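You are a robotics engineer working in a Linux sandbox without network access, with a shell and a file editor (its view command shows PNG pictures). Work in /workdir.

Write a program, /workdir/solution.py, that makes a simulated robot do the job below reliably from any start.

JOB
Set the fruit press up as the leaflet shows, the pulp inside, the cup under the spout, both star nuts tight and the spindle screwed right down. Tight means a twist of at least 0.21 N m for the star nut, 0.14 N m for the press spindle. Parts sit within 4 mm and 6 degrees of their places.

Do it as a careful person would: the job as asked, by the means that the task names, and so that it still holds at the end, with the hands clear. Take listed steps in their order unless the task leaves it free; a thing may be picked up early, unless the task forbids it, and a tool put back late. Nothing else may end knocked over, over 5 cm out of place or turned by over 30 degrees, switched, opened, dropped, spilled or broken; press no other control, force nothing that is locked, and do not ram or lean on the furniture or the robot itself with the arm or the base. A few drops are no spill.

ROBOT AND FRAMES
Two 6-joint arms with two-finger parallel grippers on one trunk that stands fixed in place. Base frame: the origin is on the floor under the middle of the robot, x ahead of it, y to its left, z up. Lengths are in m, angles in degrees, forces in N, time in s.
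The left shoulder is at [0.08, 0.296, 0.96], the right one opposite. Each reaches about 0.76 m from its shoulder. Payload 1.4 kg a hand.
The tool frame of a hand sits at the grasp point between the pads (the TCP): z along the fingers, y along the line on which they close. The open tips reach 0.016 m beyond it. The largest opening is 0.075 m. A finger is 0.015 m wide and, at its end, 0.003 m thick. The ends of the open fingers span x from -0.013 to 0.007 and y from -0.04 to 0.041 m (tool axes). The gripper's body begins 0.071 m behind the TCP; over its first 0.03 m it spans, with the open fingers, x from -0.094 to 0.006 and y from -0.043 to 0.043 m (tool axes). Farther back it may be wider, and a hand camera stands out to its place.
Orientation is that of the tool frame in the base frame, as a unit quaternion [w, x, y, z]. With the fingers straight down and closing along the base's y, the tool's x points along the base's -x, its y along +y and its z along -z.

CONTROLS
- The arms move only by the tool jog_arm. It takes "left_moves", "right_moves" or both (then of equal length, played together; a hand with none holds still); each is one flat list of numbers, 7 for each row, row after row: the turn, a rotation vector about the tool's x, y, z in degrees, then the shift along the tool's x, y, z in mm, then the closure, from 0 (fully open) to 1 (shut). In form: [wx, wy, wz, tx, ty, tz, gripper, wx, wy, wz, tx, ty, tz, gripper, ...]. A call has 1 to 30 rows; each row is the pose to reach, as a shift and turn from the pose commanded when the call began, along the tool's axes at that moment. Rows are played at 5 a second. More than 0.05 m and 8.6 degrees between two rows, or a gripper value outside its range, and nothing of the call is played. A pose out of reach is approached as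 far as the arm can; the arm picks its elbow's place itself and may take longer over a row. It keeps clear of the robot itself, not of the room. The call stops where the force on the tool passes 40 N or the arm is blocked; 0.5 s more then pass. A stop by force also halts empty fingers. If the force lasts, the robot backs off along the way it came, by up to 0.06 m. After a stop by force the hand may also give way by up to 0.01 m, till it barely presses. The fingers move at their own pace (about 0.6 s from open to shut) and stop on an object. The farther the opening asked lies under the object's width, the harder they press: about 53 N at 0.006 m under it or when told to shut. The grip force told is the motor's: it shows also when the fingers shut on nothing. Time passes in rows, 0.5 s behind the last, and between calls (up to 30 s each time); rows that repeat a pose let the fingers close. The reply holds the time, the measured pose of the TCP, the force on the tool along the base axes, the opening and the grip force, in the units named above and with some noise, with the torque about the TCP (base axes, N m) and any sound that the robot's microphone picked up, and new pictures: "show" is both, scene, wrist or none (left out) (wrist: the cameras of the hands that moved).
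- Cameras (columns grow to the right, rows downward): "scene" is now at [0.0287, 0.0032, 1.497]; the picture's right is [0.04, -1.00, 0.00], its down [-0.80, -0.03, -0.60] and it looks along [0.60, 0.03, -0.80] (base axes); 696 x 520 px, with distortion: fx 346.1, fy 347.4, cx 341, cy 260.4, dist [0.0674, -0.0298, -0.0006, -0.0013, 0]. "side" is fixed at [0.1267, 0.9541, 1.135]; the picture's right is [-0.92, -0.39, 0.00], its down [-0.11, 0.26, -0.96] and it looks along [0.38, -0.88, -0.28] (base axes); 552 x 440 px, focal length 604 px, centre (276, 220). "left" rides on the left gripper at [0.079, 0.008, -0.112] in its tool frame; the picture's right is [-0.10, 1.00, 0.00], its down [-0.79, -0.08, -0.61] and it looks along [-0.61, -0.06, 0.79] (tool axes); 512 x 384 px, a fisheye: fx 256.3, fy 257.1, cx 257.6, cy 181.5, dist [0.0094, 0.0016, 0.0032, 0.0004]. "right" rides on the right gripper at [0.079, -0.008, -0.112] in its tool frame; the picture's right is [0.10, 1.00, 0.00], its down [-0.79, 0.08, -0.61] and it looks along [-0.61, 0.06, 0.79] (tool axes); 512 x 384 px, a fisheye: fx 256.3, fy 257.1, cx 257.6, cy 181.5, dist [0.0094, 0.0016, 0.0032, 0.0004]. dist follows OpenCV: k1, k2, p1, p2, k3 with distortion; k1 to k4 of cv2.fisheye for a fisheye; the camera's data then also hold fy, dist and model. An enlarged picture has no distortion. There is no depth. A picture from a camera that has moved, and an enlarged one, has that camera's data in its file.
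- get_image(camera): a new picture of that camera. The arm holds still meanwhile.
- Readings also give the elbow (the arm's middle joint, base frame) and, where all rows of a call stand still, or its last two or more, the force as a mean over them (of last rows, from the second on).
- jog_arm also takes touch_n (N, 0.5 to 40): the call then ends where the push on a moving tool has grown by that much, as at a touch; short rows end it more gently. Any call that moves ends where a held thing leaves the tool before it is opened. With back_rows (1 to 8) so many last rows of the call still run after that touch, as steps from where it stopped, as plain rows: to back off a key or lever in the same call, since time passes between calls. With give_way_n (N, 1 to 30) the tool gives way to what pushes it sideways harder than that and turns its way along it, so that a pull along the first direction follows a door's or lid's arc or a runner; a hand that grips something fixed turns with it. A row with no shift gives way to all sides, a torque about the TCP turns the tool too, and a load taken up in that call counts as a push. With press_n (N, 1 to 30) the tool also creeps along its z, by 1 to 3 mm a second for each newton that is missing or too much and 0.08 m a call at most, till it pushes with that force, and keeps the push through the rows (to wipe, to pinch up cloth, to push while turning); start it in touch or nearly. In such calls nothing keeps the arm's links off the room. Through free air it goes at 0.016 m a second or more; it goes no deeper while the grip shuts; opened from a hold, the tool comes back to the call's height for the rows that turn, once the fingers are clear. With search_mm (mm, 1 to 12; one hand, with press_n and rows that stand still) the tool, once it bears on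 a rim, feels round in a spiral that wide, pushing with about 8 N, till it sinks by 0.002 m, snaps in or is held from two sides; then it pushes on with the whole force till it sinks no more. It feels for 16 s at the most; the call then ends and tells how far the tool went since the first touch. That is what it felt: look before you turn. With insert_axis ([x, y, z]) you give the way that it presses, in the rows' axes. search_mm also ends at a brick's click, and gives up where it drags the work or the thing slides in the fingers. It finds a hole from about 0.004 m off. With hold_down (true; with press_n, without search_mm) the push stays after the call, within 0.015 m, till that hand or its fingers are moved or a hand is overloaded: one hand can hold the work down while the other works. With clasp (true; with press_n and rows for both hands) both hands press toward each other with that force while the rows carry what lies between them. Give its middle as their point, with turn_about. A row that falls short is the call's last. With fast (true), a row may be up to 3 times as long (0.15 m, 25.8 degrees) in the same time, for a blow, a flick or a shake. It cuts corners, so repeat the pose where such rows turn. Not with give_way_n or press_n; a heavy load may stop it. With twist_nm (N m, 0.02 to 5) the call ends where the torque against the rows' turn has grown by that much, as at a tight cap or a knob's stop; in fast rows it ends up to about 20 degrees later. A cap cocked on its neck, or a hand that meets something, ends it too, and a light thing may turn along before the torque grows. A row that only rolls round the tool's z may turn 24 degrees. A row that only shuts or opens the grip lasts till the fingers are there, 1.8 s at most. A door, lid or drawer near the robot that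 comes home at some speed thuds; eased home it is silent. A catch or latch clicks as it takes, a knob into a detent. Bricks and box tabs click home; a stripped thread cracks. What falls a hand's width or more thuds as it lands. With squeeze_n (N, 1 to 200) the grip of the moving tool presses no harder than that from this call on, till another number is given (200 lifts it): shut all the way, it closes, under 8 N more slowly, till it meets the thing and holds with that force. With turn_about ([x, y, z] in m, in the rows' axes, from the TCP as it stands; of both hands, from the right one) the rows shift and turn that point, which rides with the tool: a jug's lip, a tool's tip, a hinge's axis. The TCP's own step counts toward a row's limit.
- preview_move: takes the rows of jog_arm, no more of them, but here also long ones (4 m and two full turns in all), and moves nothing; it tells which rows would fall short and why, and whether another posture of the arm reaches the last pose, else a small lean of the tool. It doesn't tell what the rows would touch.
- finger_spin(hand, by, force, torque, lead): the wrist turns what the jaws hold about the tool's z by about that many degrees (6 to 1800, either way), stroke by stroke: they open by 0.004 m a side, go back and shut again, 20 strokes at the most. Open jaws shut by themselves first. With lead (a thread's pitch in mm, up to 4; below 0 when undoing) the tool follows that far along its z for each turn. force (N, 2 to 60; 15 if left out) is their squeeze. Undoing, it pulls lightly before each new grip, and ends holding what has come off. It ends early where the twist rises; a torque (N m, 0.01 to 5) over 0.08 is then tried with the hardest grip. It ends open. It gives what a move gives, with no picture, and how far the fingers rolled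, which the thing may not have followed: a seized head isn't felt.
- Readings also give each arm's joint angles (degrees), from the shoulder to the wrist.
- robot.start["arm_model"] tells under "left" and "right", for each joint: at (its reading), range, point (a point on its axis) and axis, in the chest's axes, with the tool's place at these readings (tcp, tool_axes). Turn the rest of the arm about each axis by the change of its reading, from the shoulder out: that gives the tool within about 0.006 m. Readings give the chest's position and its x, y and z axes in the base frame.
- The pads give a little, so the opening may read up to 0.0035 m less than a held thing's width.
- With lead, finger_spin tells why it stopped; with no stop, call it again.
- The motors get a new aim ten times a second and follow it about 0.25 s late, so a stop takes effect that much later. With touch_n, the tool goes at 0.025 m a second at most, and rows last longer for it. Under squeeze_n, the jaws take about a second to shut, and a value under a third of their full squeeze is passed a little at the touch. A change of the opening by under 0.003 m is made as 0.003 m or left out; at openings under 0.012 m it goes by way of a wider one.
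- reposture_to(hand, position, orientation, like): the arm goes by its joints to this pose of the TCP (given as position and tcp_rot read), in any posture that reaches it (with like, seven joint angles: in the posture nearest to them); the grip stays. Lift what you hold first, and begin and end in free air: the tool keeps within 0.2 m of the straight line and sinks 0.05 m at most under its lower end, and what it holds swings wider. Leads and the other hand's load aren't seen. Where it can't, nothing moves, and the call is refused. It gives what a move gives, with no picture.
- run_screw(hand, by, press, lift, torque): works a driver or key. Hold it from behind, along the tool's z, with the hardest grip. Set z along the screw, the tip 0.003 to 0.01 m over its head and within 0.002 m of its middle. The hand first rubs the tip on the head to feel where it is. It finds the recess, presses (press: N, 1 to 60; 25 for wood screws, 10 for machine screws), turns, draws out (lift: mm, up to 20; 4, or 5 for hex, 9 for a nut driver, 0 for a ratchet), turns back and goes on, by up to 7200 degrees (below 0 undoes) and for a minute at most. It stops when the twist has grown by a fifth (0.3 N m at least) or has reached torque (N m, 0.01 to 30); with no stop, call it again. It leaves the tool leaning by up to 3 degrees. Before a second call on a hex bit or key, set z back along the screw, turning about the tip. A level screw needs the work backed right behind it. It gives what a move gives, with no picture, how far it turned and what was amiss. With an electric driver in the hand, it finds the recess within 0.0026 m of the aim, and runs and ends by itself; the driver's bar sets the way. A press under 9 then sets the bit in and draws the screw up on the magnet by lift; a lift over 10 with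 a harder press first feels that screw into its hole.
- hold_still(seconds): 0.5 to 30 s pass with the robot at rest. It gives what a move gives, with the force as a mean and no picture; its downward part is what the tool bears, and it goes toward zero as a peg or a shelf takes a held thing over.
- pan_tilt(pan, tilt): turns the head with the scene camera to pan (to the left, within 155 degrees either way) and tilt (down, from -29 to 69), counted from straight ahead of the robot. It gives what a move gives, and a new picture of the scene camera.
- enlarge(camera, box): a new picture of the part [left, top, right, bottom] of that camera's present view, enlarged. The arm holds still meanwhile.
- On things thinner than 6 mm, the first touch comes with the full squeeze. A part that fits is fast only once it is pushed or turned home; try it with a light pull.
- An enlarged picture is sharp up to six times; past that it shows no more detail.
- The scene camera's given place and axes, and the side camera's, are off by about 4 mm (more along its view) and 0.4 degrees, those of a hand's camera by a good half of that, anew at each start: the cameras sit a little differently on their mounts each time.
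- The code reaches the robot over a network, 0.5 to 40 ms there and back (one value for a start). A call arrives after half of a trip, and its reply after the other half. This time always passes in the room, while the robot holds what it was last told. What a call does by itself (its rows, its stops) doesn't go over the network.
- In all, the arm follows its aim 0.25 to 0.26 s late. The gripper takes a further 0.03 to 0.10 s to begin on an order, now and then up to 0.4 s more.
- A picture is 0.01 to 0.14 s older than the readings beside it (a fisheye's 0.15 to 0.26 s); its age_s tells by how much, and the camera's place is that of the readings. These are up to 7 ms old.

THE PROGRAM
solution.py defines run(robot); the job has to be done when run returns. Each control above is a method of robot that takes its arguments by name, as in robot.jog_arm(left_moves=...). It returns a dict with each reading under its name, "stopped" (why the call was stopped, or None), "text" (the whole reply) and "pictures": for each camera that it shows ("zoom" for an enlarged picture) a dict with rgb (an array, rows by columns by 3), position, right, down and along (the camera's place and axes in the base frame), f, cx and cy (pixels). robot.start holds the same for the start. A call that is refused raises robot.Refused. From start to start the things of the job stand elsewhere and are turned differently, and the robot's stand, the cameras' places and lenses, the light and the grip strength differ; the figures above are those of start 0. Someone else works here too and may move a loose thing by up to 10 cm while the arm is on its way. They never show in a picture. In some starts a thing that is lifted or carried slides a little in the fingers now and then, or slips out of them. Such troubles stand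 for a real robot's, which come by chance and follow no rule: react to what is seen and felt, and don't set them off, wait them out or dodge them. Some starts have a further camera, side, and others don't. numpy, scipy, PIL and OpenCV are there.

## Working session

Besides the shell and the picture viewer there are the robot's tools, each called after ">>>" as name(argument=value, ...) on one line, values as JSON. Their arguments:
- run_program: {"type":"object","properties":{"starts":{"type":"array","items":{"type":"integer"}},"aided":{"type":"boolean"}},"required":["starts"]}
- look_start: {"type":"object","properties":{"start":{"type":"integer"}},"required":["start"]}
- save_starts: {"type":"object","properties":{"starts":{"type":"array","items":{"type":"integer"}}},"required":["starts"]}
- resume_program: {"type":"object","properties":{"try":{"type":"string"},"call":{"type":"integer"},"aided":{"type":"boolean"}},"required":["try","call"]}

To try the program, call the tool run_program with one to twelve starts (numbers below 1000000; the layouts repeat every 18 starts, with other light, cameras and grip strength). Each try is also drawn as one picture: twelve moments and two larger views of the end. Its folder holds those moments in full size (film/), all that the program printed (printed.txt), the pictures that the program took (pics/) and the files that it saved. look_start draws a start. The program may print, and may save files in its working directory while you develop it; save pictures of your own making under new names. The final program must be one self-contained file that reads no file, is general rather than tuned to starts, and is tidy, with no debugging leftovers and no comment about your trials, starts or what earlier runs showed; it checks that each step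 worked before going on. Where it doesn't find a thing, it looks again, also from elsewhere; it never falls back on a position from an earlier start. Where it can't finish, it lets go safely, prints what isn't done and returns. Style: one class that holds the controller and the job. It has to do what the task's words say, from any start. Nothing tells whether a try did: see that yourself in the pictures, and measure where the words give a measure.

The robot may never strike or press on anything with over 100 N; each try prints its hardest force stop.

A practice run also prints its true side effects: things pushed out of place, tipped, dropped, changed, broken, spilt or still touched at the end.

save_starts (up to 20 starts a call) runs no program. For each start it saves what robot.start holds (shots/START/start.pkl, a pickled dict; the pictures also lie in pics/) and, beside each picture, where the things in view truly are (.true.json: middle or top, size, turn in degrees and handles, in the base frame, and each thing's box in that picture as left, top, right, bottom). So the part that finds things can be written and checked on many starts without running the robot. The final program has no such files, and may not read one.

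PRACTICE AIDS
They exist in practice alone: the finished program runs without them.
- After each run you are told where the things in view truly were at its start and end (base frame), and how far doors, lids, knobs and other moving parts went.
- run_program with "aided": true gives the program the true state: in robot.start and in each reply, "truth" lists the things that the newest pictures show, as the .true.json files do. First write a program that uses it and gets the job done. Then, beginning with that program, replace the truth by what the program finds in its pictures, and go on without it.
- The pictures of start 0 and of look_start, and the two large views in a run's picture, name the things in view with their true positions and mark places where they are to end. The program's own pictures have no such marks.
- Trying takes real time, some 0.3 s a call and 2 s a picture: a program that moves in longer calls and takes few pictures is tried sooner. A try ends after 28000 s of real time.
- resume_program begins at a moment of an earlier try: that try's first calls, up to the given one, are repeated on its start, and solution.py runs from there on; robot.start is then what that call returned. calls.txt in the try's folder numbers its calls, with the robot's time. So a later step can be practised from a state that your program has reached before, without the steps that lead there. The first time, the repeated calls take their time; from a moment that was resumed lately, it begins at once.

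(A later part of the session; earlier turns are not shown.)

```bash
cd /workdir && cat src/c_parts.py; cat dev.py
```

```text
# ---------------------------------------------------------------- the parts (mm)

POST_Y, POST_SHOULDER, STUD_TOP = 86.4, 168.0, 197.0
RING_TOP, SLOT_RADIUS, WELL_FLOOR = 69.3, 50.7, 52.0
STAVE_WIDTH, STAVE_THICKNESS, STAVE_LENGTH = 24.0, 9.0, 90.0
RACK_POCKETS = [shift(x, y, 6) for y in (-26, 26) for x in (-72, -36, 0, 36, 72)]
RACK_TOP, BLOCK_TOP = 25.0, 48.0
SPINDLE_THREAD, SPINDLE_COLLAR, KNOB_BOTTOM, KNOB_TOP, KNOB_RADIUS = 41.7, 56.6, 68.5, 83.6, 26.2


def base_shape():
    foot = [(-74, -60), (-46, -104), (46, -104), (134, -34), (134, 34), (46, 104), (-46, 104), (-74, 60)]
    edges = [slab(foot, 0, 4.6, RED, 6, 6), circle(72, 64.7, SHADE)[3:-2], circle(68, 64.7, LIGHT, (1, 0))[3:-2],
             circle(72, 47.3, LIGHT, (0, 1))[3:-2], outline(decagon(42.4), RING_TOP, LIGHT, -1, 2),
             outline(decagon(59.6), RING_TOP, LIGHT, 1, 2), outline(oblong(71.3, 74.3, -16, 16), 12.9, LIGHT, 1, 1)]
    edges += [outline(np.array(oblong(46, 55.5, -12.4, 12.4)) @ spun(2, 18 + 36 * k)[:2, :2].T, RING_TOP, LIGHT, -1, 2)
              for k in range(10)]
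    solids = [prism(foot, 0, 4.6), tube(72, 47.3, WELL_FLOOR), tube(72, 47.3, 64.7, 68), tube(59.6, 47.3, RING_TOP, 44),
              prism(oblong(60, 90, -10, 10), 47.3, 63), tube(24, 0, 47.3)]
    barrels = []
    for s in (1, -1):
        at, rail = (0, s * POST_Y), oblong(84, 124, s * 29 - 2, s * 29 + 2)
        edges += [circle(7, POST_SHOULDER, ANY, at=at)[::2], circle(3.3, STUD_TOP, ANY, at=at)[::2], outline(rail, 12.9, LIGHT, 1, 1)]
        barrels += [(*at, 7, 120, 160, ANY), (*at, 4, 176, 192, ANY)]
        solids += [tube(7, 0, POST_SHOULDER, 0, at), tube(4, 0, STUD_TOP, 0, at), tube(11, 0, 20, 0, at), prism(rail, 0, 12.9)]
    rim = np.vstack([np.linspace(a, b, 5)[:-1] for a, b, _ in sides(foot, 3)])
    return shape(edges, barrels, solids, [(RED, around(64, 62), rim * [0.92, 0.92, 1])], [rim * [1.09, 1.09, 1]], 360, 220)


def stave_shape():
    """The ends are chamfered."""
    section = oblong(-STAVE_WIDTH / 2, STAVE_WIDTH / 2, -STAVE_THICKNESS / 2, STAVE_THICKNESS / 2)
    edges, walls = [], sides(section, 0)
    for (a, b, n), (_, _, m) in zip(walls, walls[1:] + walls[:1]):
        edges.append(line(b + 3 * UP, b + (STAVE_LENGTH - 3) * UP, -n - m, WOOD, (n, m), 5))
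        ends, bevel, step = np.array([a, b]) - np.outer([-1.8, 1.8], unit(b - a)), unit(n - UP), norm(b - a) ** 0.5 / 4.5
        edges += [line(*(ends + 1.5 * UP), UP - n, WOOD, (n, bevel), step), line(*(ends - 1.5 * n), UP - n, WOOD, (bevel, -UP), step)]
        edges += [line(*(ends + STAVE_LENGTH * UP - 1.5 * d), -n - UP, ANY, step=norm(b - a) / 7) for d in (n, UP)]
    return shape(edges, [], [prism(section, 0.6, STAVE_LENGTH - 0.6)], [(WOOD, points([0, -8, 8], [0], [45, 8, 26, 64, 82]))],
                 [points([-19, 19], [0], [15, 45, 75]), points([0], [0], [-8, 98])], 180, 92, 0.45)


def rack_shape(filled):
    """The rack with a stave in each of the pockets listed."""
    body, stave = oblong(-96.2, 96.2, -46, 46), SHAPES["stave"]["edges"][::2]
    edges, solids = [slab(body, 0, RACK_TOP, BROWN, 3, 5)], [prism(body, 0, RACK_TOP)]
    inside = [(BROWN, points([-90, 90], [0, -38, 38], [20]), points([-54, -18, 18, 54], [-40, 40], [20]))]
    for k in filled:
        x, y, z = RACK_POCKETS[k][:3, 3] / MM
        edges.append(stave[stave[:, 2] > 0.02] + np.r_[RACK_POCKETS[k][:3, 3], np.zeros(13)])
        solids.append(prism(oblong(x - 12, x + 12, y - 4.5, y + 4.5), z, z + STAVE_LENGTH - 0.6))
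        inside.append((WOOD, points([x], [y], [55, 88])))
    return shape(edges, [], solids, inside, [points([-110, 110], [-30, 0, 30], [12]), points([-70, 0, 70], [-58, 58], [12])], 360, 150)


def spindle_shape():
    middle, neck = (KNOB_BOTTOM + KNOB_TOP) / 2, SPINDLE_COLLAR + 5.2
    star = around(1, 0, n=48)[:, :2] * (KNOB_RADIUS - 3.6 * np.cos(np.arange(48) * math.pi / 6) ** 2)[:, None]
    knob = [edge_rows([(a + b) / 2], unit(b - a), unit(-n - cap), DARK, (n, cap))
            for z, cap in ((KNOB_BOTTOM + 1.3, -UP), (KNOB_TOP - 1.3, UP)) for a, b, n in sides(star, z)]
    knob += [edge_rows([(a + b) / 2], unit(b - a), -n, ANY) for a, b, n in sides(star * 0.948, KNOB_TOP)[::2]]
    return shape([*knob, circle(3.2, 0.3, ANY, cap=-1)[::2], circle(10, SPINDLE_COLLAR, ANY, cap=-1), circle(10, neck, ANY)],
                 [(0, 0, 5.15, 4, SPINDLE_THREAD, ANY), (0, 0, 9.6, neck + 1, KNOB_BOTTOM, DARK)],
                 [tube(5, 0.5, SPINDLE_COLLAR), tube(9.3, SPINDLE_COLLAR, KNOB_BOTTOM), tube(24.6, KNOB_BOTTOM + 1, KNOB_TOP - 1)],
                 [(DARK, points([0], [0], [middle]), around(19, KNOB_BOTTOM + 3), around(19, KNOB_TOP - 3))],
                 [points([0], [-34, 34], [middle]), points([0], [-26, 26], [KNOB_BOTTOM - 14, KNOB_TOP + 12])], 0, 88, 0.6, (0, 15, 30))


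def beam_shape():
    bar = oblong(-102, 102, -15, 15)
    edges = [slab(bar, 0, 16, RED, 5), circle(12, 24, WOOD), circle(6.1, 24, WOOD, (1, 0))]
    edges += [circle(4.4, 16, LIGHT, (1, 0), (s * POST_Y, 0)) for s in (1, -1)]
    return shape(edges, [], [prism(bar, 0, 16), tube(12, 0, 24)],
                 [(RED, points([-30, 30, -60, 60, -96, 96], [-10, 10], [14])), (WOOD, around(9, 24, n=4))],
                 [points([-80, -30, 30, 80], [-26, 26], [8]), points([-113, 113], [-8, 8], [8])], 180, 106)


def block_shape():
    body = oblong(-28, 28, -28, 28)
    return shape([slab(body, 0, BLOCK_TOP, BROWN), circle(6.4, BLOCK_TOP, LIGHT, (1, 0))], [], [prism(body, 0, BLOCK_TOP)],
                 [(BROWN, points([-22, 22], [-22, 22], [BLOCK_TOP - 3, 4]), around(14, BLOCK_TOP, n=4))], [around(48, 26)], 90, 68)


SHAPES = {
    "base": base_shape(), "stave": stave_shape(), "spindle": spindle_shape(), "beam": beam_shape(), "block": block_shape(),
    "strainer": shape([circle(40.9, 18, ANY), circle(37.8, 18, ANY), circle(41.4, 0, ANY, cap=-1), circle(32, 4, ANY)], [],
                      [tube(41.5, 0, 18, 37.5), tube(41.5, 0, 4)],
                      [(GREY, around(12, 4, n=6), around(26, 5), around(37, 12))], [around(53, 9)], 0, 46),
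    "parcel": shape([circle(26.5, 53, ANY, cap=1), circle(25.5, 0, ANY, cap=-1)], [(0, 0, 29.3, 14, 44, ANY)], [tube(29.5, 0, 54)],
                    [(WOOD, points([0], [0], [54, 42]), around(23, 52), around(23, 4))], [around(50, 27)], 0, 62, 3.0),
    "hoop": shape([circle(62.5, 16, ANY), circle(47, 16, ANY), circle(62.5, 0, GREY, cap=-1), circle(47, 12.5, ANY)], [],
                  [tube(62.5, 0, 16, 58.5), tube(62.5, 12.5, 16, 47)],
                  [(GREY, around(52, 16, n=18), around(59, 16, n=18))], [around(25, 8), around(74, 8)], 0, 66),
    "plate": shape([circle(44.5, 13, WOOD, cap=1), circle(44.5, 0, WOOD, cap=-1), circle(12.8, 34, ANY), circle(8.7, 34, ANY),
                    circle(12.8, 13, DARK, cap=-1)], [(0, 0, 12.8, 15, 32, DARK)], [tube(44.5, 0, 13), tube(12.8, 0, 34)],
                   [(WOOD, around(39, 12, n=16)), (DARK, around(6, 30, n=6))], [around(55, 6)], 0, 48),
    "cup": shape([circle(26, 38.6, ANY, cap=1), circle(23, 38.9, ANY), circle(25.7, 0.5, ANY, cap=-1), circle(23, 3, ANY)],
                 [(0, 0, 26, 4, 35, ANY)], [tube(26, 0, 39.4, 23), tube(26, 0, 3)],
                 [(GREY, points([0], [0], [40]), around(9, 40, n=6), around(18, 40))], [around(44, 20)], 0, 48),
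    "nut": shape([circle(14.4, 15.4, ANY), circle(14.4, 15.4, DARK, cap=1), circle(12.3, 15.4, ANY), circle(14.3, 5.4, DARK, cap=-1),
                  circle(9.7, 0, DARK, cap=-1)], [(0, 0, 14.4, 6.5, 14.5, DARK)], [tube(14.4, 5.4, 15.4), tube(9.7, 0, 15.4)],
                 [(DARK, points([0], [0], [10]), around(11.5, 10, n=12))], [around(24, 9), around(31, 9)], 0, 23, 0.35),
}
SHAPES["rack"] = rack_shape([])

# The least score, of 2 at best, at which a search believes in a thing; small dark or grey things have lookalikes.
BELIEF = {"cup": 1.55, "nut": 1.5, "stave": 1.35}


def kind_of(name):
    return name.rstrip("0123456789")


def on_side(height, length):
    return shift(z=height) @ spun(0, 90) @ shift(z=-length / 2)


# How things lie on the table: as they are laid out, and as they may after a fall. The spindle rests on its tip and its knob.
SPINDLE_SLOPE = math.degrees(math.atan2(KNOB_RADIUS - 4.9, KNOB_BOTTOM - 1.5))
RESTS = {"spindle": [spun(1, SPINDLE_SLOPE - 90) @ shift(KNOB_RADIUS, 0, -KNOB_BOTTOM - 1)],
         "stave": [np.eye(4), on_side(STAVE_THICKNESS / 2, STAVE_LENGTH)],
         "parcel": [np.eye(4), on_side(29.3, 54)], "cup": [np.eye(4), on_side(26, 39.4)]}
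END_OVER_END = shift(z=STAVE_LENGTH) @ spun(0, 180)


# ---------------------------------------------------------------- how the parts are held and where they go

PAD = np.array([-2.0, 0.0, 10.0])


def grips(point, yaws, tilts, width, opening, cost=0.0, roll=0.0, wobble=(0.8, 2.5, 0.8)):
    """Ways to hold a thing with the pads' ends at a point of it.

    Each has the tool's frame in the thing's, the jaws' widths, and by how many degrees the thing may turn about the tool's axes.
    """
    return [{"pose": shift(*point) @ spun(0, roll) @ hand_frame((0, 0, 0), yaw, tilt) @ shift(*-PAD), "width": width,
             "opening": opening, "cost": cost + min(1.0, (tilt / 100) ** 2), "wobble": wobble} for yaw in yaws for tilt in tilts]


def wall_grips(radius, z, width, opening, cost=0.0, flare=0.0):
    return [g for s in (1, -1) for g in grips((0, s * radius, z), [0], TILTS, width, opening, cost, -s * flare, (2.5, 2.5, 0.8))]


def stave_grips(z, yaw, width, opening, cost=0.0):
    return grips((0, 0, z), [yaw], TILTS, width, opening, cost, wobble=(0.6, 1.2, 0.8))


TILTS = range(-24, 73, 6)
GRIPS = {
    "strainer": wall_grips(38.3, 16.5, 7.5, 18, flare=10),
    "parcel": grips((0, 0, 34), [0], TILTS, 59, 75),
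    "stave": stave_grips(72, 0, 9, 20) + stave_grips(79, 0, 9, 17, 0.3) + stave_grips(76, 90, 24, 30, 0.4) + stave_grips(86, 90, 24, 30, 0.8),
    "hoop": wall_grips(54.7, 13, 15.5, 32),
    "plate": grips((0, 0, 24), [0], TILTS, 25.5, 40),
    "beam": (grips((0, 0, 10.5), [0], TILTS, 30, 46) + [g for x in (25, -25) for g in grips((x, 0, 10.5), [0], TILTS, 30, 46, 0.3)]
             + grips((0, 0, 26), [60, 90, 120], TILTS, 24, 38, 1.5)),
    "nut": grips((0, 0, 12.5), [0], TILTS, 29, 45),
    "spindle": (grips((0, 0, 75), [0], [*range(-24, 127, 6), *range(-120, -24, 12)], 53, 68)
                + [dict(g, pose=g["pose"] @ spun(2, a), cost=2.0) for g in grips((-18.5, 0, 76), [0], [90], 15, 28) for a in (90, -90)]
                + [g for z in (22, 42) for g in grips((0, 0, z), [0], [*range(54, 163, 12), *range(-162, -53, 12)], 10, 24, 0.5)]),
    "cup": grips((0, 0, 28), [0], TILTS, 52, 66) + wall_grips(24.5, 33, 3, 15, 0.5),
}
FALLEN_GRIPS = {"stave": grips((0, -4.5, 74), [90], range(42, 109, 6), 24, 38) + grips((0, 4.5, 74), [90], range(-72, -41, 6), 24, 38),
                "parcel": grips((0, 0, 34), [0], range(-72, 109, 6), 59, 75),
                "cup": grips((0, 0, 26), [0], range(-72, 109, 6), 52, 66)}
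SQUEEZE = {"parcel": 6, "cup": 15, "strainer": 25}
WEIGHT = {"beam": 1.5, "parcel": 1.2, "spindle": 0.8, "hoop": 0.8}


def seat(pose, entry, play, approaches, drops=(0,), slide=0.0):
    """A part's place on the base.

    entry is the height over it where the part meets its guide, and play the room that it has there. It comes by one
    of the approaches, each a list of shifts from its place, and may be let go at one of the heights drops. With slide
    it goes down so far out along x, and is then pushed in.
    """
    return {"pose": pose, "entry": entry, "play": play, "approaches": approaches, "drops": drops, "slide": slide}


def from_above(height):
    return [[(0, 0, height)]]


SLOT_FLOOR, PULP_FLOOR, BUSH_TOP = WELL_FLOOR, WELL_FLOOR + 3, POST_SHOULDER + 24
SLOTS = [seat(spun(2, 36 * k - 72) @ shift(0, SLOT_RADIUS, SLOT_FLOOR), RING_TOP - SLOT_FLOOR, 0.6, [[(0, 28, 36), (0, 0, 27)], [(0, 0, 100)]], (0, 6, 11))
         for k in range(10)]
STUDS = [seat(shift(0, s * POST_Y, STUD_TOP - 6), 6, 0.7, from_above(25)) for s in (1, -1)]
SEATS = {
    "strainer": seat(shift(z=WELL_FLOOR), RING_TOP - WELL_FLOOR, 0.6, from_above(35), (10, 12.5)),
    "parcel": seat(shift(z=PULP_FLOOR), 15, 1.2, from_above(35)),
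    "hoop": seat(shift(z=SLOT_FLOOR + STAVE_LENGTH - 12.5), 12.5, 0.7, from_above(30), (0, 4, 7)),
    "plate": seat(shift(z=PULP_FLOOR + 54), SLOT_FLOOR + STAVE_LENGTH + 3.5 - PULP_FLOOR - 54, 0.7, from_above(54), (0, 6)),
    "beam": seat(shift(z=POST_SHOULDER) @ spun(2, 90), STUD_TOP - POST_SHOULDER, 0.5, from_above(44), (0, 8)),
    "spindle": seat(shift(z=BUSH_TOP - SPINDLE_THREAD), SPINDLE_THREAD, 0.7, from_above(62), (0, 10)),
    "cup": seat(shift(100.5, 0, 4.6), 8.3, 1.0, [[(42, 0, 30)]], slide=27),
}
# The height at which a screwed part is right down, its pitch, and the twist that it is given (N m).
THREADS = {"nut": (POST_SHOULDER + 16, 1.25, 0.35), "spindle": (BUSH_TOP - SPINDLE_COLLAR, 2.0, 0.29)}
import os
os.environ['OPENBLAS_NUM_THREADS']='1'
import sys,pickle,time,faulthandler,traceback; sys.path.insert(0,'/workdir')
import press
from press import *
cv2.setNumThreads(1)
np.set_printoptions(suppress=True,linewidth=200,precision=2)
D=np.degrees; RAD=np.radians; U1=spread(1,1)
def watchdog(sec): faulthandler.dump_traceback_later(sec,exit=True,file=open('watchdog.txt','w'))
def slim(p): return {k:v for k,v in p.items() if not isinstance(k,tuple) and k!='colours'}
class Counting:
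    def __init__(s,robot,n=0): s._r=robot; s.start=robot.start; s.Refused=robot.Refused; s.n=n; s.truth=None; s.base=None
    def __getattr__(s,k):
        f=getattr(s._r,k)
        def g(**kw):
            s.n+=1; r=f(**kw)
            if r.get('truth'): s.truth=r['truth']
            return r
        return g
def seen_edges(pic,m,T,bl): return in_view(pic,facing_edges(pic,m,T),T,bl)
def f1(v): return ' '.join('%.1f'%x for x in np.ravel(v))
_bf=press.best_fit; SH=[0]
def _best(*a):
    r=_bf(*a); SH[0]=r['share']; return r
press.best_fit=_best
class Dev(FruitPress):
    """logs everything"""
    LOG=None; pics=[]
    def log(s,*a): print('[%d %.0fs]'%(s.robot.n,s.last['t']),*a,file=Dev.LOG)
    def picture(s,c,P=None):
        p=super().picture(c,P); p['n']=s.robot.n; return p
    def keep(s,pic,tag,model,T,prior,bl):
        E=seen_edges(pic,model,T,bl); pic.setdefault('marks',[]).append(pixels(pic,apply(T,E[:,:3])))
        im=pic['rgb'][:,:,::-1].copy()
        for U,c in zip(pic['marks'],[(255,255,0),(0,255,0),(255,0,255)]*5):
            for u in U-.5: cv2.circle(im,(int(u[0]*8),int(u[1]*8)),6,c,-1,cv2.LINE_AA,3)
        os.makedirs('fit',exist_ok=True); cv2.imwrite('fit/%04d.jpg'%pic.get('n',0),im)
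        pickle.dump((slim(pic),tag,model,prior,T,bl),open('fit/%04d_%s.pkl'%(pic.get('n',0),tag),'wb'))
    def sight_base(s,pic,*a,**k):
        e,_=s.apparent_base(pic,s.cal); f0=pic['frame']; b0=s.place['base']; ok=super().sight_base(pic,*a,**k)
        s.log('  base',pic['camera'],ok,'share %.2f'%SH[0],'moved',f1(gap_to(e,f0@inv(pic['frame'])@s.place['base'])/U1),'| base',f1(gap_to(b0,s.place['base'])[[0,1,2,5]]/U1[[0,1,2,5]]))
        s.keep(pic,'base',s.model_of('base'),s.place['base'],e,s.blockers(pic,*s.parts_of('base'))); return ok
    def measure(s,pic,name,prior,cov,*a,**k):
        f=super().measure(pic,name,prior,cov,*a,**k); T=f['frame']; s.log('  measure',name,'%.2f/%.2f'%(f['share'],f['merit']),f1(gap_to(prior,T)/U1))
        s.keep(pic,name,s.model_of(name),T,(prior,cov),s.blockers(pic,*s.parts_of(name))); return f
    def glide(s,h,T,*a,**k):
        pt=s.held['grip'] if s.held else np.eye(4); d=gap_to(s.tool(h),T); ok=super().glide(h,T,*a,**k)
        if k.get('rest',3): s.log('  glide',f1(d[:3]*1e3),'err',f1(gap_to(T@pt,s.tool(h)@pt)/U1),'F',f1(s.last[h+'_force']),s.last['stopped'] or '')
        return ok
    def settle(s,h,goal,tol,point=np.eye(4),*a,**k):
        n=s.robot.n; e=gap_to(goal,s.tool(h)@point)/U1; ok=super().settle(h,goal,tol,point,*a,**k); s.robot.n>n and s.log('  settle',ok,s.robot.n-n,f1(e),'->',f1(gap_to(goal,s.tool(h)@point)/U1)); return ok
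    def close(s,h,sq):
        n=s.robot.n; g=super().close(h,sq); s.log('  close',s.robot.n-n,'gap %.1f'%g,s.last[h+'_grasp_force']); return g
    def note(s,r):
        if r.get('stopped') or 'ound' in r.get('text','').replace('round',''): s.log('  !!',r.get('stopped'),[l for l in r.get('text','').split('\n') if 'ound' in l][:2])
        return super().note(r)
    def save(s,tag):
        d={k:v for k,v in s.__dict__.items() if k!='robot'}; d['lens']={c:slim(p) for c,p in s.lens.items()}
        os.makedirs('ck',exist_ok=True); pickle.dump((d,s.robot.n),open(f'ck/{tag}.pkl','wb')); s.log('CHECKPOINT',tag,'cpu %.0f'%time.process_time())
def boot(robot,cls,ck=None,sec=3000):
    watchdog(sec); Dev.LOG=open('log.txt','w',buffering=1)
    if not ck: return cls(Counting(robot))
    d,n=pickle.load(open('/workdir/runs/'+ck,'rb')); j=cls.__new__(cls); j.__dict__.update(d); j.robot=Counting(robot,n); j.shapes.update(SHAPES); j.__dict__.update({k:v for k,v in dict(traces={},last_drop=None,adrift=set()).items() if k not in d}); return j
def tilt_of(g): return round(math.degrees(math.atan2(np.hypot(*g['pose'][:2,2]),-g['pose'][2,2])))
def say(p): return f"{p['hand']} tilt {tilt_of(p['grip'])} w {p['grip']['width']} drop {p['drop']} via {p['approach'][0]} effort {p['effort']:.1f}"
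def _twist(s,h,name):
    M=FruitPress.twist(s,h,name)
    if getattr(s,'_tn',0)!=s.robot.n: s._tn=s.robot.n; s.log('  twist %.2f'%M,'yaw %.1f'%heading((inv(s.place[name])@s.tool(h))[:3,1]),'off',f1(apply(inv(s.place[name])@s.tool(h),PAD*MM)*1e3),'gap %.1f'%s.gap(h))
    return M
Dev.twist=_twist
def _ss(s,h,name):
    z=FruitPress.sight_screw(s,h,name); s.log('  screw seen',z,'counted %.1f'%(s.seated[name][2,3]/MM)); return z
Dev.sight_screw=_ss
def _sw(s,name):
    r=FruitPress.sweep(s,name); s.log('sweep',name,r[0],tilt_of(r[1]),r[2]); return r
Dev.sweep=_sw
def _wrap(fn,fmt):
    def w(s,*a,**k):
        r=getattr(FruitPress,fn)(s,*a,**k); s.log(fmt(s,r,*a,**k)); return r
    setattr(Dev,fn,w)
def slotno(t): return next((f'slot{i}' for i,x in enumerate(SLOTS) if x is t),'spot' if t.get('loose') else 'seat')
_wrap('choose',lambda s,r,name,t:f"CHOOSE {name} -> {slotno(r[1])} {say(r[0])} at {f1(s.place[name][:2,3]*1e3)}")
_wrap('sits',lambda s,r,h,name,t:f"SITS {name} {r}")
_wrap('seen_inside',lambda s,r,*a:f"  seen_inside {r}")
_wrap('sight',lambda s,r,pic,name,*a:f"  sight {pic['camera']} {name} {r}")
_wrap('find',lambda s,r,name:f"FOUND {name} {f1(s.place[name][:3,3]*1e3)} lean {lean(s.place[name]):.0f}")
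_wrap('survey',lambda s,r:"SURVEY "+' '.join(f"{n}({s.place[n][0,3]*1e3:.0f},{s.place[n][1,3]*1e3:.0f})" if n in s.place else n+'(??)' for n in ('base',*LOOSE))+f" yaw {heading(s.place['base'][:3,0]):.0f}")
def _print(*a):
    print(*a); e=sys.exc_info()[1]; print('PRINT',*a,traceback.format_exc()[-900:] if e and not isinstance(e,RuntimeError) else '',file=Dev.LOG)
press.print=_print
def _persist(s,attempt,*a):
    if a and a[0] in s.seated and kind_of(a[0]) in THREADS and a[0] in getattr(s,'finished',()): return
    if not a and s.calibrated==set(HANDS): return
    if a and a[0] in s.seated and kind_of(a[0]) not in THREADS: return
    FruitPress.persist(s,attempt,*a); s.finished=(*getattr(s,'finished',()),*a[:1]); s.save('%02d'%len(s.seated))
    if len(s.seated)>=getattr(s,'stop_at',99): raise KeyboardInterrupt
Dev.persist=_persist
def _fs(s):
    if 'spindle' not in s.seated: s.forget('spindle')
    s.persist(s.advance,'spindle',SEATS['spindle'])
Dev.fit_spindle=_fs
def _fst(s):
    if s.racked: FruitPress.fit_staves(s)
Dev.fit_staves=_fst
_wrap('inspect',lambda s,r,name,p,*a:f"inspect {name} {f1(p[:2]*1e3)} {r} "+(f1(s.place[name][:3,3]*1e3) if r else ''))
_wrap('fix_aim',lambda s,r,h:f'  fix_aim {s.adrift}')
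def go_on(j,last=99):
    j.stop_at=last
    if not hasattr(j,'finished'): j.finished=tuple(j.seated)
    try: j.run(); j.log('END cpu %.0f'%time.process_time())
    except KeyboardInterrupt: j.log('STOP')
    except Exception as e: j.log('FAILED',traceback.format_exc()[-900:])
    try: j.overview(0,56); j.picture('scene',j.bounds('base',margin=.04))
    except Exception: pass

TRUE={'stave':('stave',45),'strainer':('strainer',9),'parcel':('pulp',27),'hoop':('hoop',8),'plate':('plate',17),'beam':('beam',12)}
def versus(s,name,T,h):
    """estimate minus truth, relative to the base: along the camera's level line of sight, across it, up"""
    tr=s.robot.truth
    if not tr or kind_of(name) not in TRUE: return ''
    tr=tr['things'] if isinstance(tr,dict) else tr
    b=[t for t in tr if t['name']=='press base']; s.robot.base=b[0] if b else s.robot.base
    if not s.robot.base: return ''
    key,z=TRUE[kind_of(name)]; c=apply(T,[0,0,z*MM]); B=s.place['base']; off=np.array(s.robot.base['centre'])-apply(B,[.03,0,.0985])
    ts=[t for t in tr if key in t['name']]
    if not ts: return ''
    t=min(ts,key=lambda t:norm(np.array(t['centre'])-c)); e=(c+off-t['centre'])/MM; u=unit((c-apply(s.tool(h),s.camera_place[h]))*[1,1,0])
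    return f"TRUTH {name} {f1([e@u,e@np.cross(UP,u),e[2]])} tilt {t['tilt']} est {lean(T):.1f} off {f1(off/MM)}"
_wrap('measure_held',lambda s,r,pic:'  held '+f1(np.sqrt(np.diag(s.held['doubt']))/U1)+' '+versus(s,s.held['name'],s.held_frame(),s.held['hand']))
_wrap('look_at',lambda s,r,h,name:'  looked '+versus(s,name,s.place[name],h))
_wrap('sits',lambda s,r,h,name,t:f"SITS {name} {r} "+(f1(gap_to(s.target_frame(t),s.place[name])[:3]/MM)+' target'+versus(s,name,s.target_frame(t),h)))
```

```bash
cd /workdir && cat tmp/ed.py && cat src/d_pictures.py
```

```text
def _p(path):
    if '/' in path: return path
    return '/workdir/src/'+path+('' if path.endswith('.py') else '.py')
def sub(path,a,b,count=1):
    path=_p(path)
    s=open(path).read(); assert a in s,(path,a); open(path,'w').write(s.replace(a,b,count))
def cut(path,a,b,new):
    path=_p(path)
    s=open(path).read(); i=s.index(a); k=s.index(b,i) if b else len(s); open(path,'w').write(s[:i]+new+s[k:])


# ---------------------------------------------------------------- pictures
# A picture is the robot's dict with one more entry: "frame", the camera's calibrated place.

GRID = 0.004
GRAZING = 0.12
INDEPENDENT_EDGES = 30


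def camera_frame(pic):
    R = np.array([pic["right"], pic["down"], pic["along"]], float).T
    return frame(pic["position"], Rotation.from_matrix(R).as_matrix())


def pixels(pic, P):
    C = apply(inv(pic["frame"]), P)
    z = np.maximum(C[..., 2], 1e-3)
    x, y = C[..., 0] / z, C[..., 1] / z
    k = pic.get("dist")
    if k is not None and pic.get("model") == "fisheye":
        r = np.hypot(x, y) + 1e-9
        t = np.arctan(r)
        s = t * (1 + k[0] * t ** 2 + k[1] * t ** 4 + k[2] * t ** 6 + k[3] * t ** 8) / r
        x, y = x * s, y * s
    elif k is not None:
        q = np.minimum(x * x + y * y, 2.5)
        s = 1 + k[0] * q + k[1] * q * q + k[4] * q ** 3
        x, y = x * s + 2 * k[2] * x * y + k[3] * (q + 2 * x * x), y * s + k[2] * (q + 2 * y * y) + 2 * k[3] * x * y
    return np.stack([pic["cx"] + pic["f"] * x, pic["cy"] + pic.get("fy", pic["f"]) * y], -1)


def in_picture(pic, U, margin=3):
    h, w = pic["rgb"].shape[:2]
    return (U[..., 0] > margin) & (U[..., 0] < w - margin) & (U[..., 1] > margin) & (U[..., 1] < h - margin)


def sample(image, U):
    U = U.astype(np.float32) - 0.5
    return cv2.remap(image, U[..., 0], U[..., 1], cv2.INTER_LINEAR, borderMode=cv2.BORDER_REPLICATE)


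def smoothed(pic, sigma):
    if ("smooth", sigma) not in pic:
        pic["smooth", sigma] = cv2.GaussianBlur(pic["rgb"].astype(np.float32), (0, 0), sigma)
    return pic["smooth", sigma]


def colours(pic):
    """Each pixel's colour class, judged against the bare table around it (which is LIGHT)."""
    if "colours" not in pic:
        rgb = smoothed(pic, 0.7) + 4
        small = cv2.resize(rgb, None, fx=0.125, fy=0.125, interpolation=cv2.INTER_AREA)
        level = small.min(2)
        size = int(np.clip(0.018 * pic["f"] / (pic["frame"][2, 3] - 0.6), 11, 61)) | 1
        closed = cv2.morphologyEx(level, cv2.MORPH_CLOSE, np.ones((size, size), np.uint8))
        bare = (level > 0.6 * small.max(2)) & (level > 0.9 * closed) & (level > 0.4 * np.percentile(level, 90))
        weight = bare.astype(np.float32)[..., None] + 1e-6
        sums = [cv2.GaussianBlur(a, (0, 0), size / 5) + 1e-3 * a.mean((0, 1)) for a in (small * weight, weight.repeat(3, 2))]
        r, g, b = cv2.split(rgb / cv2.resize(sums[0] / sums[1], rgb.shape[1::-1]))
        warm = r > 1.3 * b
        pic["colours"] = np.select([r > 1.9 * g, warm & (g > 1.32 * b), warm, np.maximum(r, b) < 0.47, (r < 0.86) | (b > 1.1 * r)],
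                                   [RED, WOOD, BROWN, DARK, GREY], LIGHT).astype(np.uint8)
    return pic["colours"]


def colours_at(pic, P):
    """The colour classes at the points P; ANY outside the picture."""
    U = pixels(pic, P)
    seen = in_picture(pic, U, 1)
    U = np.where(seen[..., None], U, 0).astype(int)
    return np.where(seen, colours(pic)[U[..., 1], U[..., 0]], ANY)


def colour_match(pic, model, T, offsets=np.zeros((1, 3)), blockers=()):
    """How well the model's colours fit the picture at T, for each of the offsets: 1 at best. A hidden point counts half."""
    def likeness(colour, P, unseen):
        seen = unblocked(apply(T, P), pic["frame"][:3, 3], blockers)
        return np.where(seen, LIKENESS[colour, colours_at(pic, apply(T, P) + offsets[:, None])], unseen)

    hits = np.hstack([likeness(colour, P, 0.5) for colour, P in model["inside"]])
    return hits.mean(1) - 0.5 * likeness(model["inside"][0][0], model["outside"], 0.0).mean(1)


def candidates(pic, model, rest, ground, others):
    """The frames where the model's colours fit best, for a thing that lies as rest does on one of the points ground.

    Colours tell little of the heading of a thing on its side, so it gets a candidate for each heading.
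    """
    colour, anchor = model["inside"][0][0], apply(rest, model["inside"][0][1][0])
    ground = ground[LIKENESS[colour, colours_at(pic, ground + anchor[2] * UP)] > 0.45]
    ground = ground[unblocked(ground + anchor[2] * UP, pic["frame"][:3, 3], others)]
    period = model["period"] if lean(rest) < 1 else 360
    found, best = [], []
    for yaw in np.arange(0, period, 6 if model["radius"] > 0.1 else 10) if period else [0]:
        T = spun(2, yaw) @ frame(-anchor * [1, 1, 0]) @ rest
        score = colour_match(pic, model, T, ground)
        found += [(score[i], frame(ground[i]) @ T) for i in np.argsort(-score)[:12 if period else 400] if score[i] > 0.4]
    count, apart, turned = (5, 0.012, 0.3) if lean(rest) < 1 else (24, 0.04, 0.1)
    for score, T in sorted(found, key=lambda f: -f[0]):
        if len(best) < count and all(norm((T - B)[:3] @ np.r_[model["inside"][0][1][0], 1]) > apart or norm(rotvec(inv(B) @ T)) > turned for B in best):
            best.append(T)
    return best


def unblocked(P, eye, blockers):
    """Which of the points P are hidden from eye by none of the blockers (solids, frame, skin)."""
    keep = np.ones(len(P), bool)
    for solids, B, skin in blockers:
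        keep[keep] = ~hidden(solids, apply(inv(B), P[keep]), apply(inv(B), eye), skin)
    return keep


def facing_edges(pic, model, T):
    """The edges of the model at T that would show if nothing else were there.

    A face seen at a grazing angle mirrors its surroundings, so it counts as out of view.
    """
    eye = apply(inv(T), pic["frame"][:3, 3])
    E = edges_from(model, eye)
    view = unit(eye - E[:, :3])
    along, first, second = ((view * E[:, k:k + 3]).sum(1) for k in (3, 10, 13))
    E = E[(((first > GRAZING) != (second > GRAZING)) | ~E[:, 10:].any(1)) & (np.abs(along) < 0.97)]
    return E[~hidden(model["solids"], E[:, :3] + 2 * MM * (E[:, 10:13] + E[:, 13:16]), eye)]


def in_view(pic, E, T, blockers):
    E = E[in_picture(pic, pixels(pic, apply(T, E[:, :3])))]
    return E[unblocked(apply(T, E[:, :3]), pic["frame"][:3, 3], blockers)]


def edge_geometry(pic, E, T):
    """Pixels, picture normals, and how far each edge moves along its normal for a nudge of T."""
    P = apply(T, E[:, :3])
    U = pixels(pic, P)
    G = np.stack([(pixels(pic, P + 1e-5 * e) - U) * 1e5 for e in np.eye(3)], -1)
    t = unit(np.einsum("nij,nj->ni", G, E[:, 3:6] @ T[:3, :3].T))
    n = np.c_[-t[:, 1], t[:, 0]]
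    n *= np.where(np.einsum("ni,nij,nj->n", n, G, E[:, 6:9] @ T[:3, :3].T) < 0, -1.0, 1.0)[:, None]
    G = np.einsum("ni,nij->nj", n, G)
    return U, n, np.c_[G, np.cross(P - T[:3, 3], G)]


def contrast(E, inner, outer):
    """How strongly each pair of colours (edge, place, colour) on the two sides speaks for its edge.

    Wood may be lit or in shade, so any step also counts for it as far as it leads to a yellower colour. The edges
    within the red press count for its own tints alone.
    """
    tint, step, level = E[:, 9].astype(int)[:, None], inner - outer, (inner + outer) / 2
    yellowing = (level[..., 2] * step[..., 1] - level[..., 1] * step[..., 2]) / (level[..., 1] + level[..., 2] + 30) ** 2
    step = step / (level.max(2, keepdims=True) + 40)
    size, toward = 0.58 * np.linalg.norm(step, axis=2), (step * TINTS[tint]).sum(2)
    red = [(c[..., 0] > 1.5 * c[..., 1] + 8) & (c[..., 2] > 0.8 * c[..., 1]) for c in (inner, outer)]
    foreign = red[0] & np.isin(tint, (ANY, WOOD, DARK, GREY)) & (red[1] | (tint != ANY))
    return np.select([foreign, np.isin(tint, (ANY, SHADE)), tint == WOOD], [0, size, np.maximum(toward, np.minimum(size, 10 * yellowing))], toward)


def likely_frames(pic, model, prior, covariance, blockers, random, count):
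    """Of many frames drawn around prior, those at which the model's edges meet the most contrast."""
    E = in_view(pic, facing_edges(pic, model, prior), prior, blockers)
    if len(E) < 12:
        return []
    E = E[::1 + len(E) // 160]
    n, P = edge_geometry(pic, E, prior)[1], apply(prior, E[:, :3])
    X = random.multivariate_normal(np.zeros(6), 1.5 * covariance, 900)
    moves = X[:, :3] + np.cross(X[:, 3:], (P - prior[:3, 3])[:, None])
    U = pixels(pic, P[:, None] + moves)
    width = float(np.clip(round(0.12 * np.einsum("ni,nsi->ns", n, U).std(1).mean()), 1, 6))
    a, b = (sample(smoothed(pic, 0.7 * width), U + s * width * n[:, None]) for s in (1, -1))
    score = np.sqrt(contrast(E, a, b).clip(0, 0.15)).mean(0)
    best = []
    for i in np.argsort(-score)[:100]:
        if len(best) < count and all(np.abs(U[:, i] - U[:, k]).mean() > 1.5 * width for k in best):
            best.append(i)
    return [nudged(prior, X[i]) for i in best]


def find_edges(pic, E, U, n, reach):
    """Offset of the likeliest edge within reach pixels along each normal, and its strength (0 where there is none)."""
    stride = 1.0 if reach < 9 else 2.0 if reach < 24 else 3.0
    s = np.arange(-math.ceil(reach / stride) - 2, math.ceil(reach / stride) + 3) * stride
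    image, t = smoothed(pic, 0.7 * stride), np.c_[-n[:, 1], n[:, 0]]
    V = sum(sample(image, (U + t * w * stride)[:, None] + n[:, None] * s[None, :, None]) for w in (-1.5, 0, 1.5)) / 3
    g = contrast(E, V[:, 2:], V[:, :-2])
    a, b, c, s = g[:, :-2], g[:, 1:-1], g[:, 2:], s[2:-2]
    merit = np.where((b >= a) & (b > c) & (b > 0.025), np.sqrt(b.clip(0, 0.35)) * np.exp(-0.8 * (s / reach) ** 2), 0)
    i, k = np.arange(len(E)), merit.argmax(1)
    a, b, c, found = a[i, k], b[i, k], c[i, k], merit[i, k] > 0
    return np.where(found, s[k] + stride * 0.5 * (a - c) / np.minimum(a - 2 * b + c, -1e-9), 0), np.where(found, b, 0)


def fit_edges(pic, model, prior, covariance, blockers=(), start=None, reach=0.008):
    """Fits the model's edges to the picture, from start and searching reach metres wide at first.

    Gives the frame, the share of the edges in view that were met there, the merit (the share of all edges, with
    those out of view counted half), and the information that the edges hold on the frame's nudge.
    """
    T = prior if start is None else start
    scale = pic["f"] / norm(T[:3, 3] - pic["frame"][:3, 3])
    finest = max(2.0, model["rough"] * scale)
    stiffness = np.linalg.inv(covariance)
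    for step, width in enumerate([*np.geomspace(max(min(reach * scale, 45), finest), finest, 7), finest]):
        if step % 2 == 0:
            facing = facing_edges(pic, model, T)
            E = in_view(pic, facing, T, blockers)
        if len(E) < 12:
            return {"frame": prior, "share": 0.0, "merit": 0.0, "information": np.zeros((6, 6))}
        U, n, J = edge_geometry(pic, E, T)
        d, strength = find_edges(pic, E, U, n, width)
        x, pull = np.zeros(6), stiffness @ gap_to(prior, T)
        for _ in range(4):
            w = np.sqrt(strength.clip(0, 0.2) / 0.2) / (1 + ((d - J @ x) / (0.3 * width)) ** 2) / (0.5 * width) ** 2
            w *= min(1.0, INDEPENDENT_EDGES / len(E)) * (width / finest) ** 2
            H = J.T @ (J * w[:, None])
            x = np.linalg.solve(H + stiffness, J.T @ (w * d) - pull)
        T = nudged(T, x)
    share = float(np.mean((np.abs(d - J @ x) < 0.6 * finest) & (strength > 0)))
    return {"frame": T, "share": share, "merit": 0.5 + (share - 0.5) * len(E) / len(facing), "information": H}


def quality(fit):
    return (fit["share"] + 2 * fit["merit"]) / 3 if fit["share"] > 0.5 else fit["share"]


def best_fit(pic, model, prior, covariance, blockers, random):
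    """Fits the model from prior and, unless that meets nearly all its edges, from other likely frames."""
    width = math.sqrt(np.trace(covariance[:3, :3]))
    fits = [fit_edges(pic, model, prior, covariance, blockers, reach=min(0.015, 0.001 + width))]
    for start in likely_frames(pic, model, prior, covariance, blockers, random, 5) if fits[0]["share"] < 0.88 else ():
        fits.append(fit_edges(pic, model, prior, covariance, blockers, start, 0.001 + 0.25 * width))
    gaps = np.array([gap_to(prior, fit["frame"]) for fit in fits])
    return fits[np.argmax([quality(fit) for fit in fits] - 0.0035 * (gaps * np.linalg.solve(covariance, gaps.T).T).sum(1))]


def measured(pic, model, prior, covariance, blockers, random):
    """Fits a thing that is about at prior to the picture; the fit also tells what doubt is left.

    Its size in the picture tells its distance no better than the model is true.
    """
    ray = np.r_[prior[:3, 3] - pic["frame"][:3, 3], 0, 0, 0] * 0.6 * model["rough"] / model["radius"]
    wide = covariance + np.outer(ray, ray) + doubt(0, (0, 0, 8 * (len(model["phases"]) > 1)), prior)
    fits = {a: best_fit(pic, model, prior @ spun(2, a), wide, blockers, random) for a in model["phases"]}
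    phase = max(fits, key=lambda a: quality(fits[a]))
    fit, gain = fits[phase], covariance @ np.linalg.inv(wide)
    left = covariance - gain @ covariance + gain @ np.linalg.inv(np.linalg.inv(wide) + fit["information"]) @ gain.T
    return dict(fit, frame=nudged(prior, gain @ gap_to(prior, fit["frame"] @ spun(2, -phase))), doubt=(left + left.T) / 2)


def patches_on(pic, height, classes, least):
    """A level grid of points, and the outlines (in grid steps) of the patches of these colours at least so wide on it."""
    X, Y = np.meshgrid(np.arange(0.16, 1.1, GRID), np.arange(-0.9, 0.9, GRID), indexing="ij")
    P = np.stack([X, Y, np.full(X.shape, height)], -1)
    size = round(least / GRID)
    mask = cv2.morphologyEx(np.isin(colours_at(pic, P), classes).astype(np.uint8), cv2.MORPH_OPEN, np.ones((size, size), np.uint8))
    return P, cv2.findContours(mask, cv2.RETR_EXTERNAL, cv2.CHAIN_APPROX_SIMPLE)[0]


def table_top(pic, height):
    """A grid of points on the table: within the common outline of the large bare patches in the picture."""
    P, patches = patches_on(pic, height, [LIGHT], 0.036)
    large = [c for c in patches if cv2.contourArea(c) * GRID ** 2 > 0.06]
    inside = np.ones(P.shape[:2], np.uint8)
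    if large:
        inside = cv2.fillConvexPoly(0 * inside, cv2.convexHull(np.vstack(large)), 1)
    return P[inside > 0]


def leaflet_shape(pic, base, blockers):
    """The standing leaflet as an obstacle: the room over the reddish drawings that show beyond the base."""
    P, patches = patches_on(pic, base[2, 3], [RED, BROWN], 0.008)
    spots = [P[c[:, 0, 1], c[:, 0, 0]] for c in patches if cv2.contourArea(c) * GRID ** 2 < 0.01]
    spots = [s for s in spots if s[:, 0].min() > base[0, 3] + 0.15 and np.abs(s[:, 1] - base[1, 3]).max() < 0.4
             and unblocked(s.mean(0)[None], pic["frame"][:3, 3], blockers)[0]]
    if len(spots) < 3:
        return shape(radius=2000)
    grown = (np.vstack(spots)[:, None] + around(0.04, 0))[..., :2].reshape(-1, 2) / MM
    corners = cv2.boxPoints(cv2.minAreaRect(grown.astype(np.float32)))
    return shape(solids=[prism(sorted(corners, key=lambda c: heading(c - corners.mean(0))), 0, 300)], radius=2000)


def find_thing(pic, model, rests, ground, others, blockers, random):
    """Searches the picture for a thing that lies in one of the ways rests; gives (score, frame) for each likely place."""
    def on_table(T):
        return doubt((5, 5, 0.5), (0.3, 0.3, 6), lever=(T[:3, 3] - apply(T, model["inside"][0][1][0])) * [1, 1, 0])

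    def scored(fit):
        return quality(fit) + colour_match(pic, model, fit["frame"], blockers=blockers)[0], fit["frame"]

    guesses = [guess for rest in rests for guess in candidates(pic, model, rest, ground, others)]
    found = sorted((scored(fit_edges(pic, model, T, on_table(T), blockers, reach=0.006)) for T in guesses), key=lambda f: -f[0])
    return found + [scored(measured(pic, model, T, on_table(T), blockers, random)) for score, T in found[:6] if score > 0.8 and lean(T) > 45]
```

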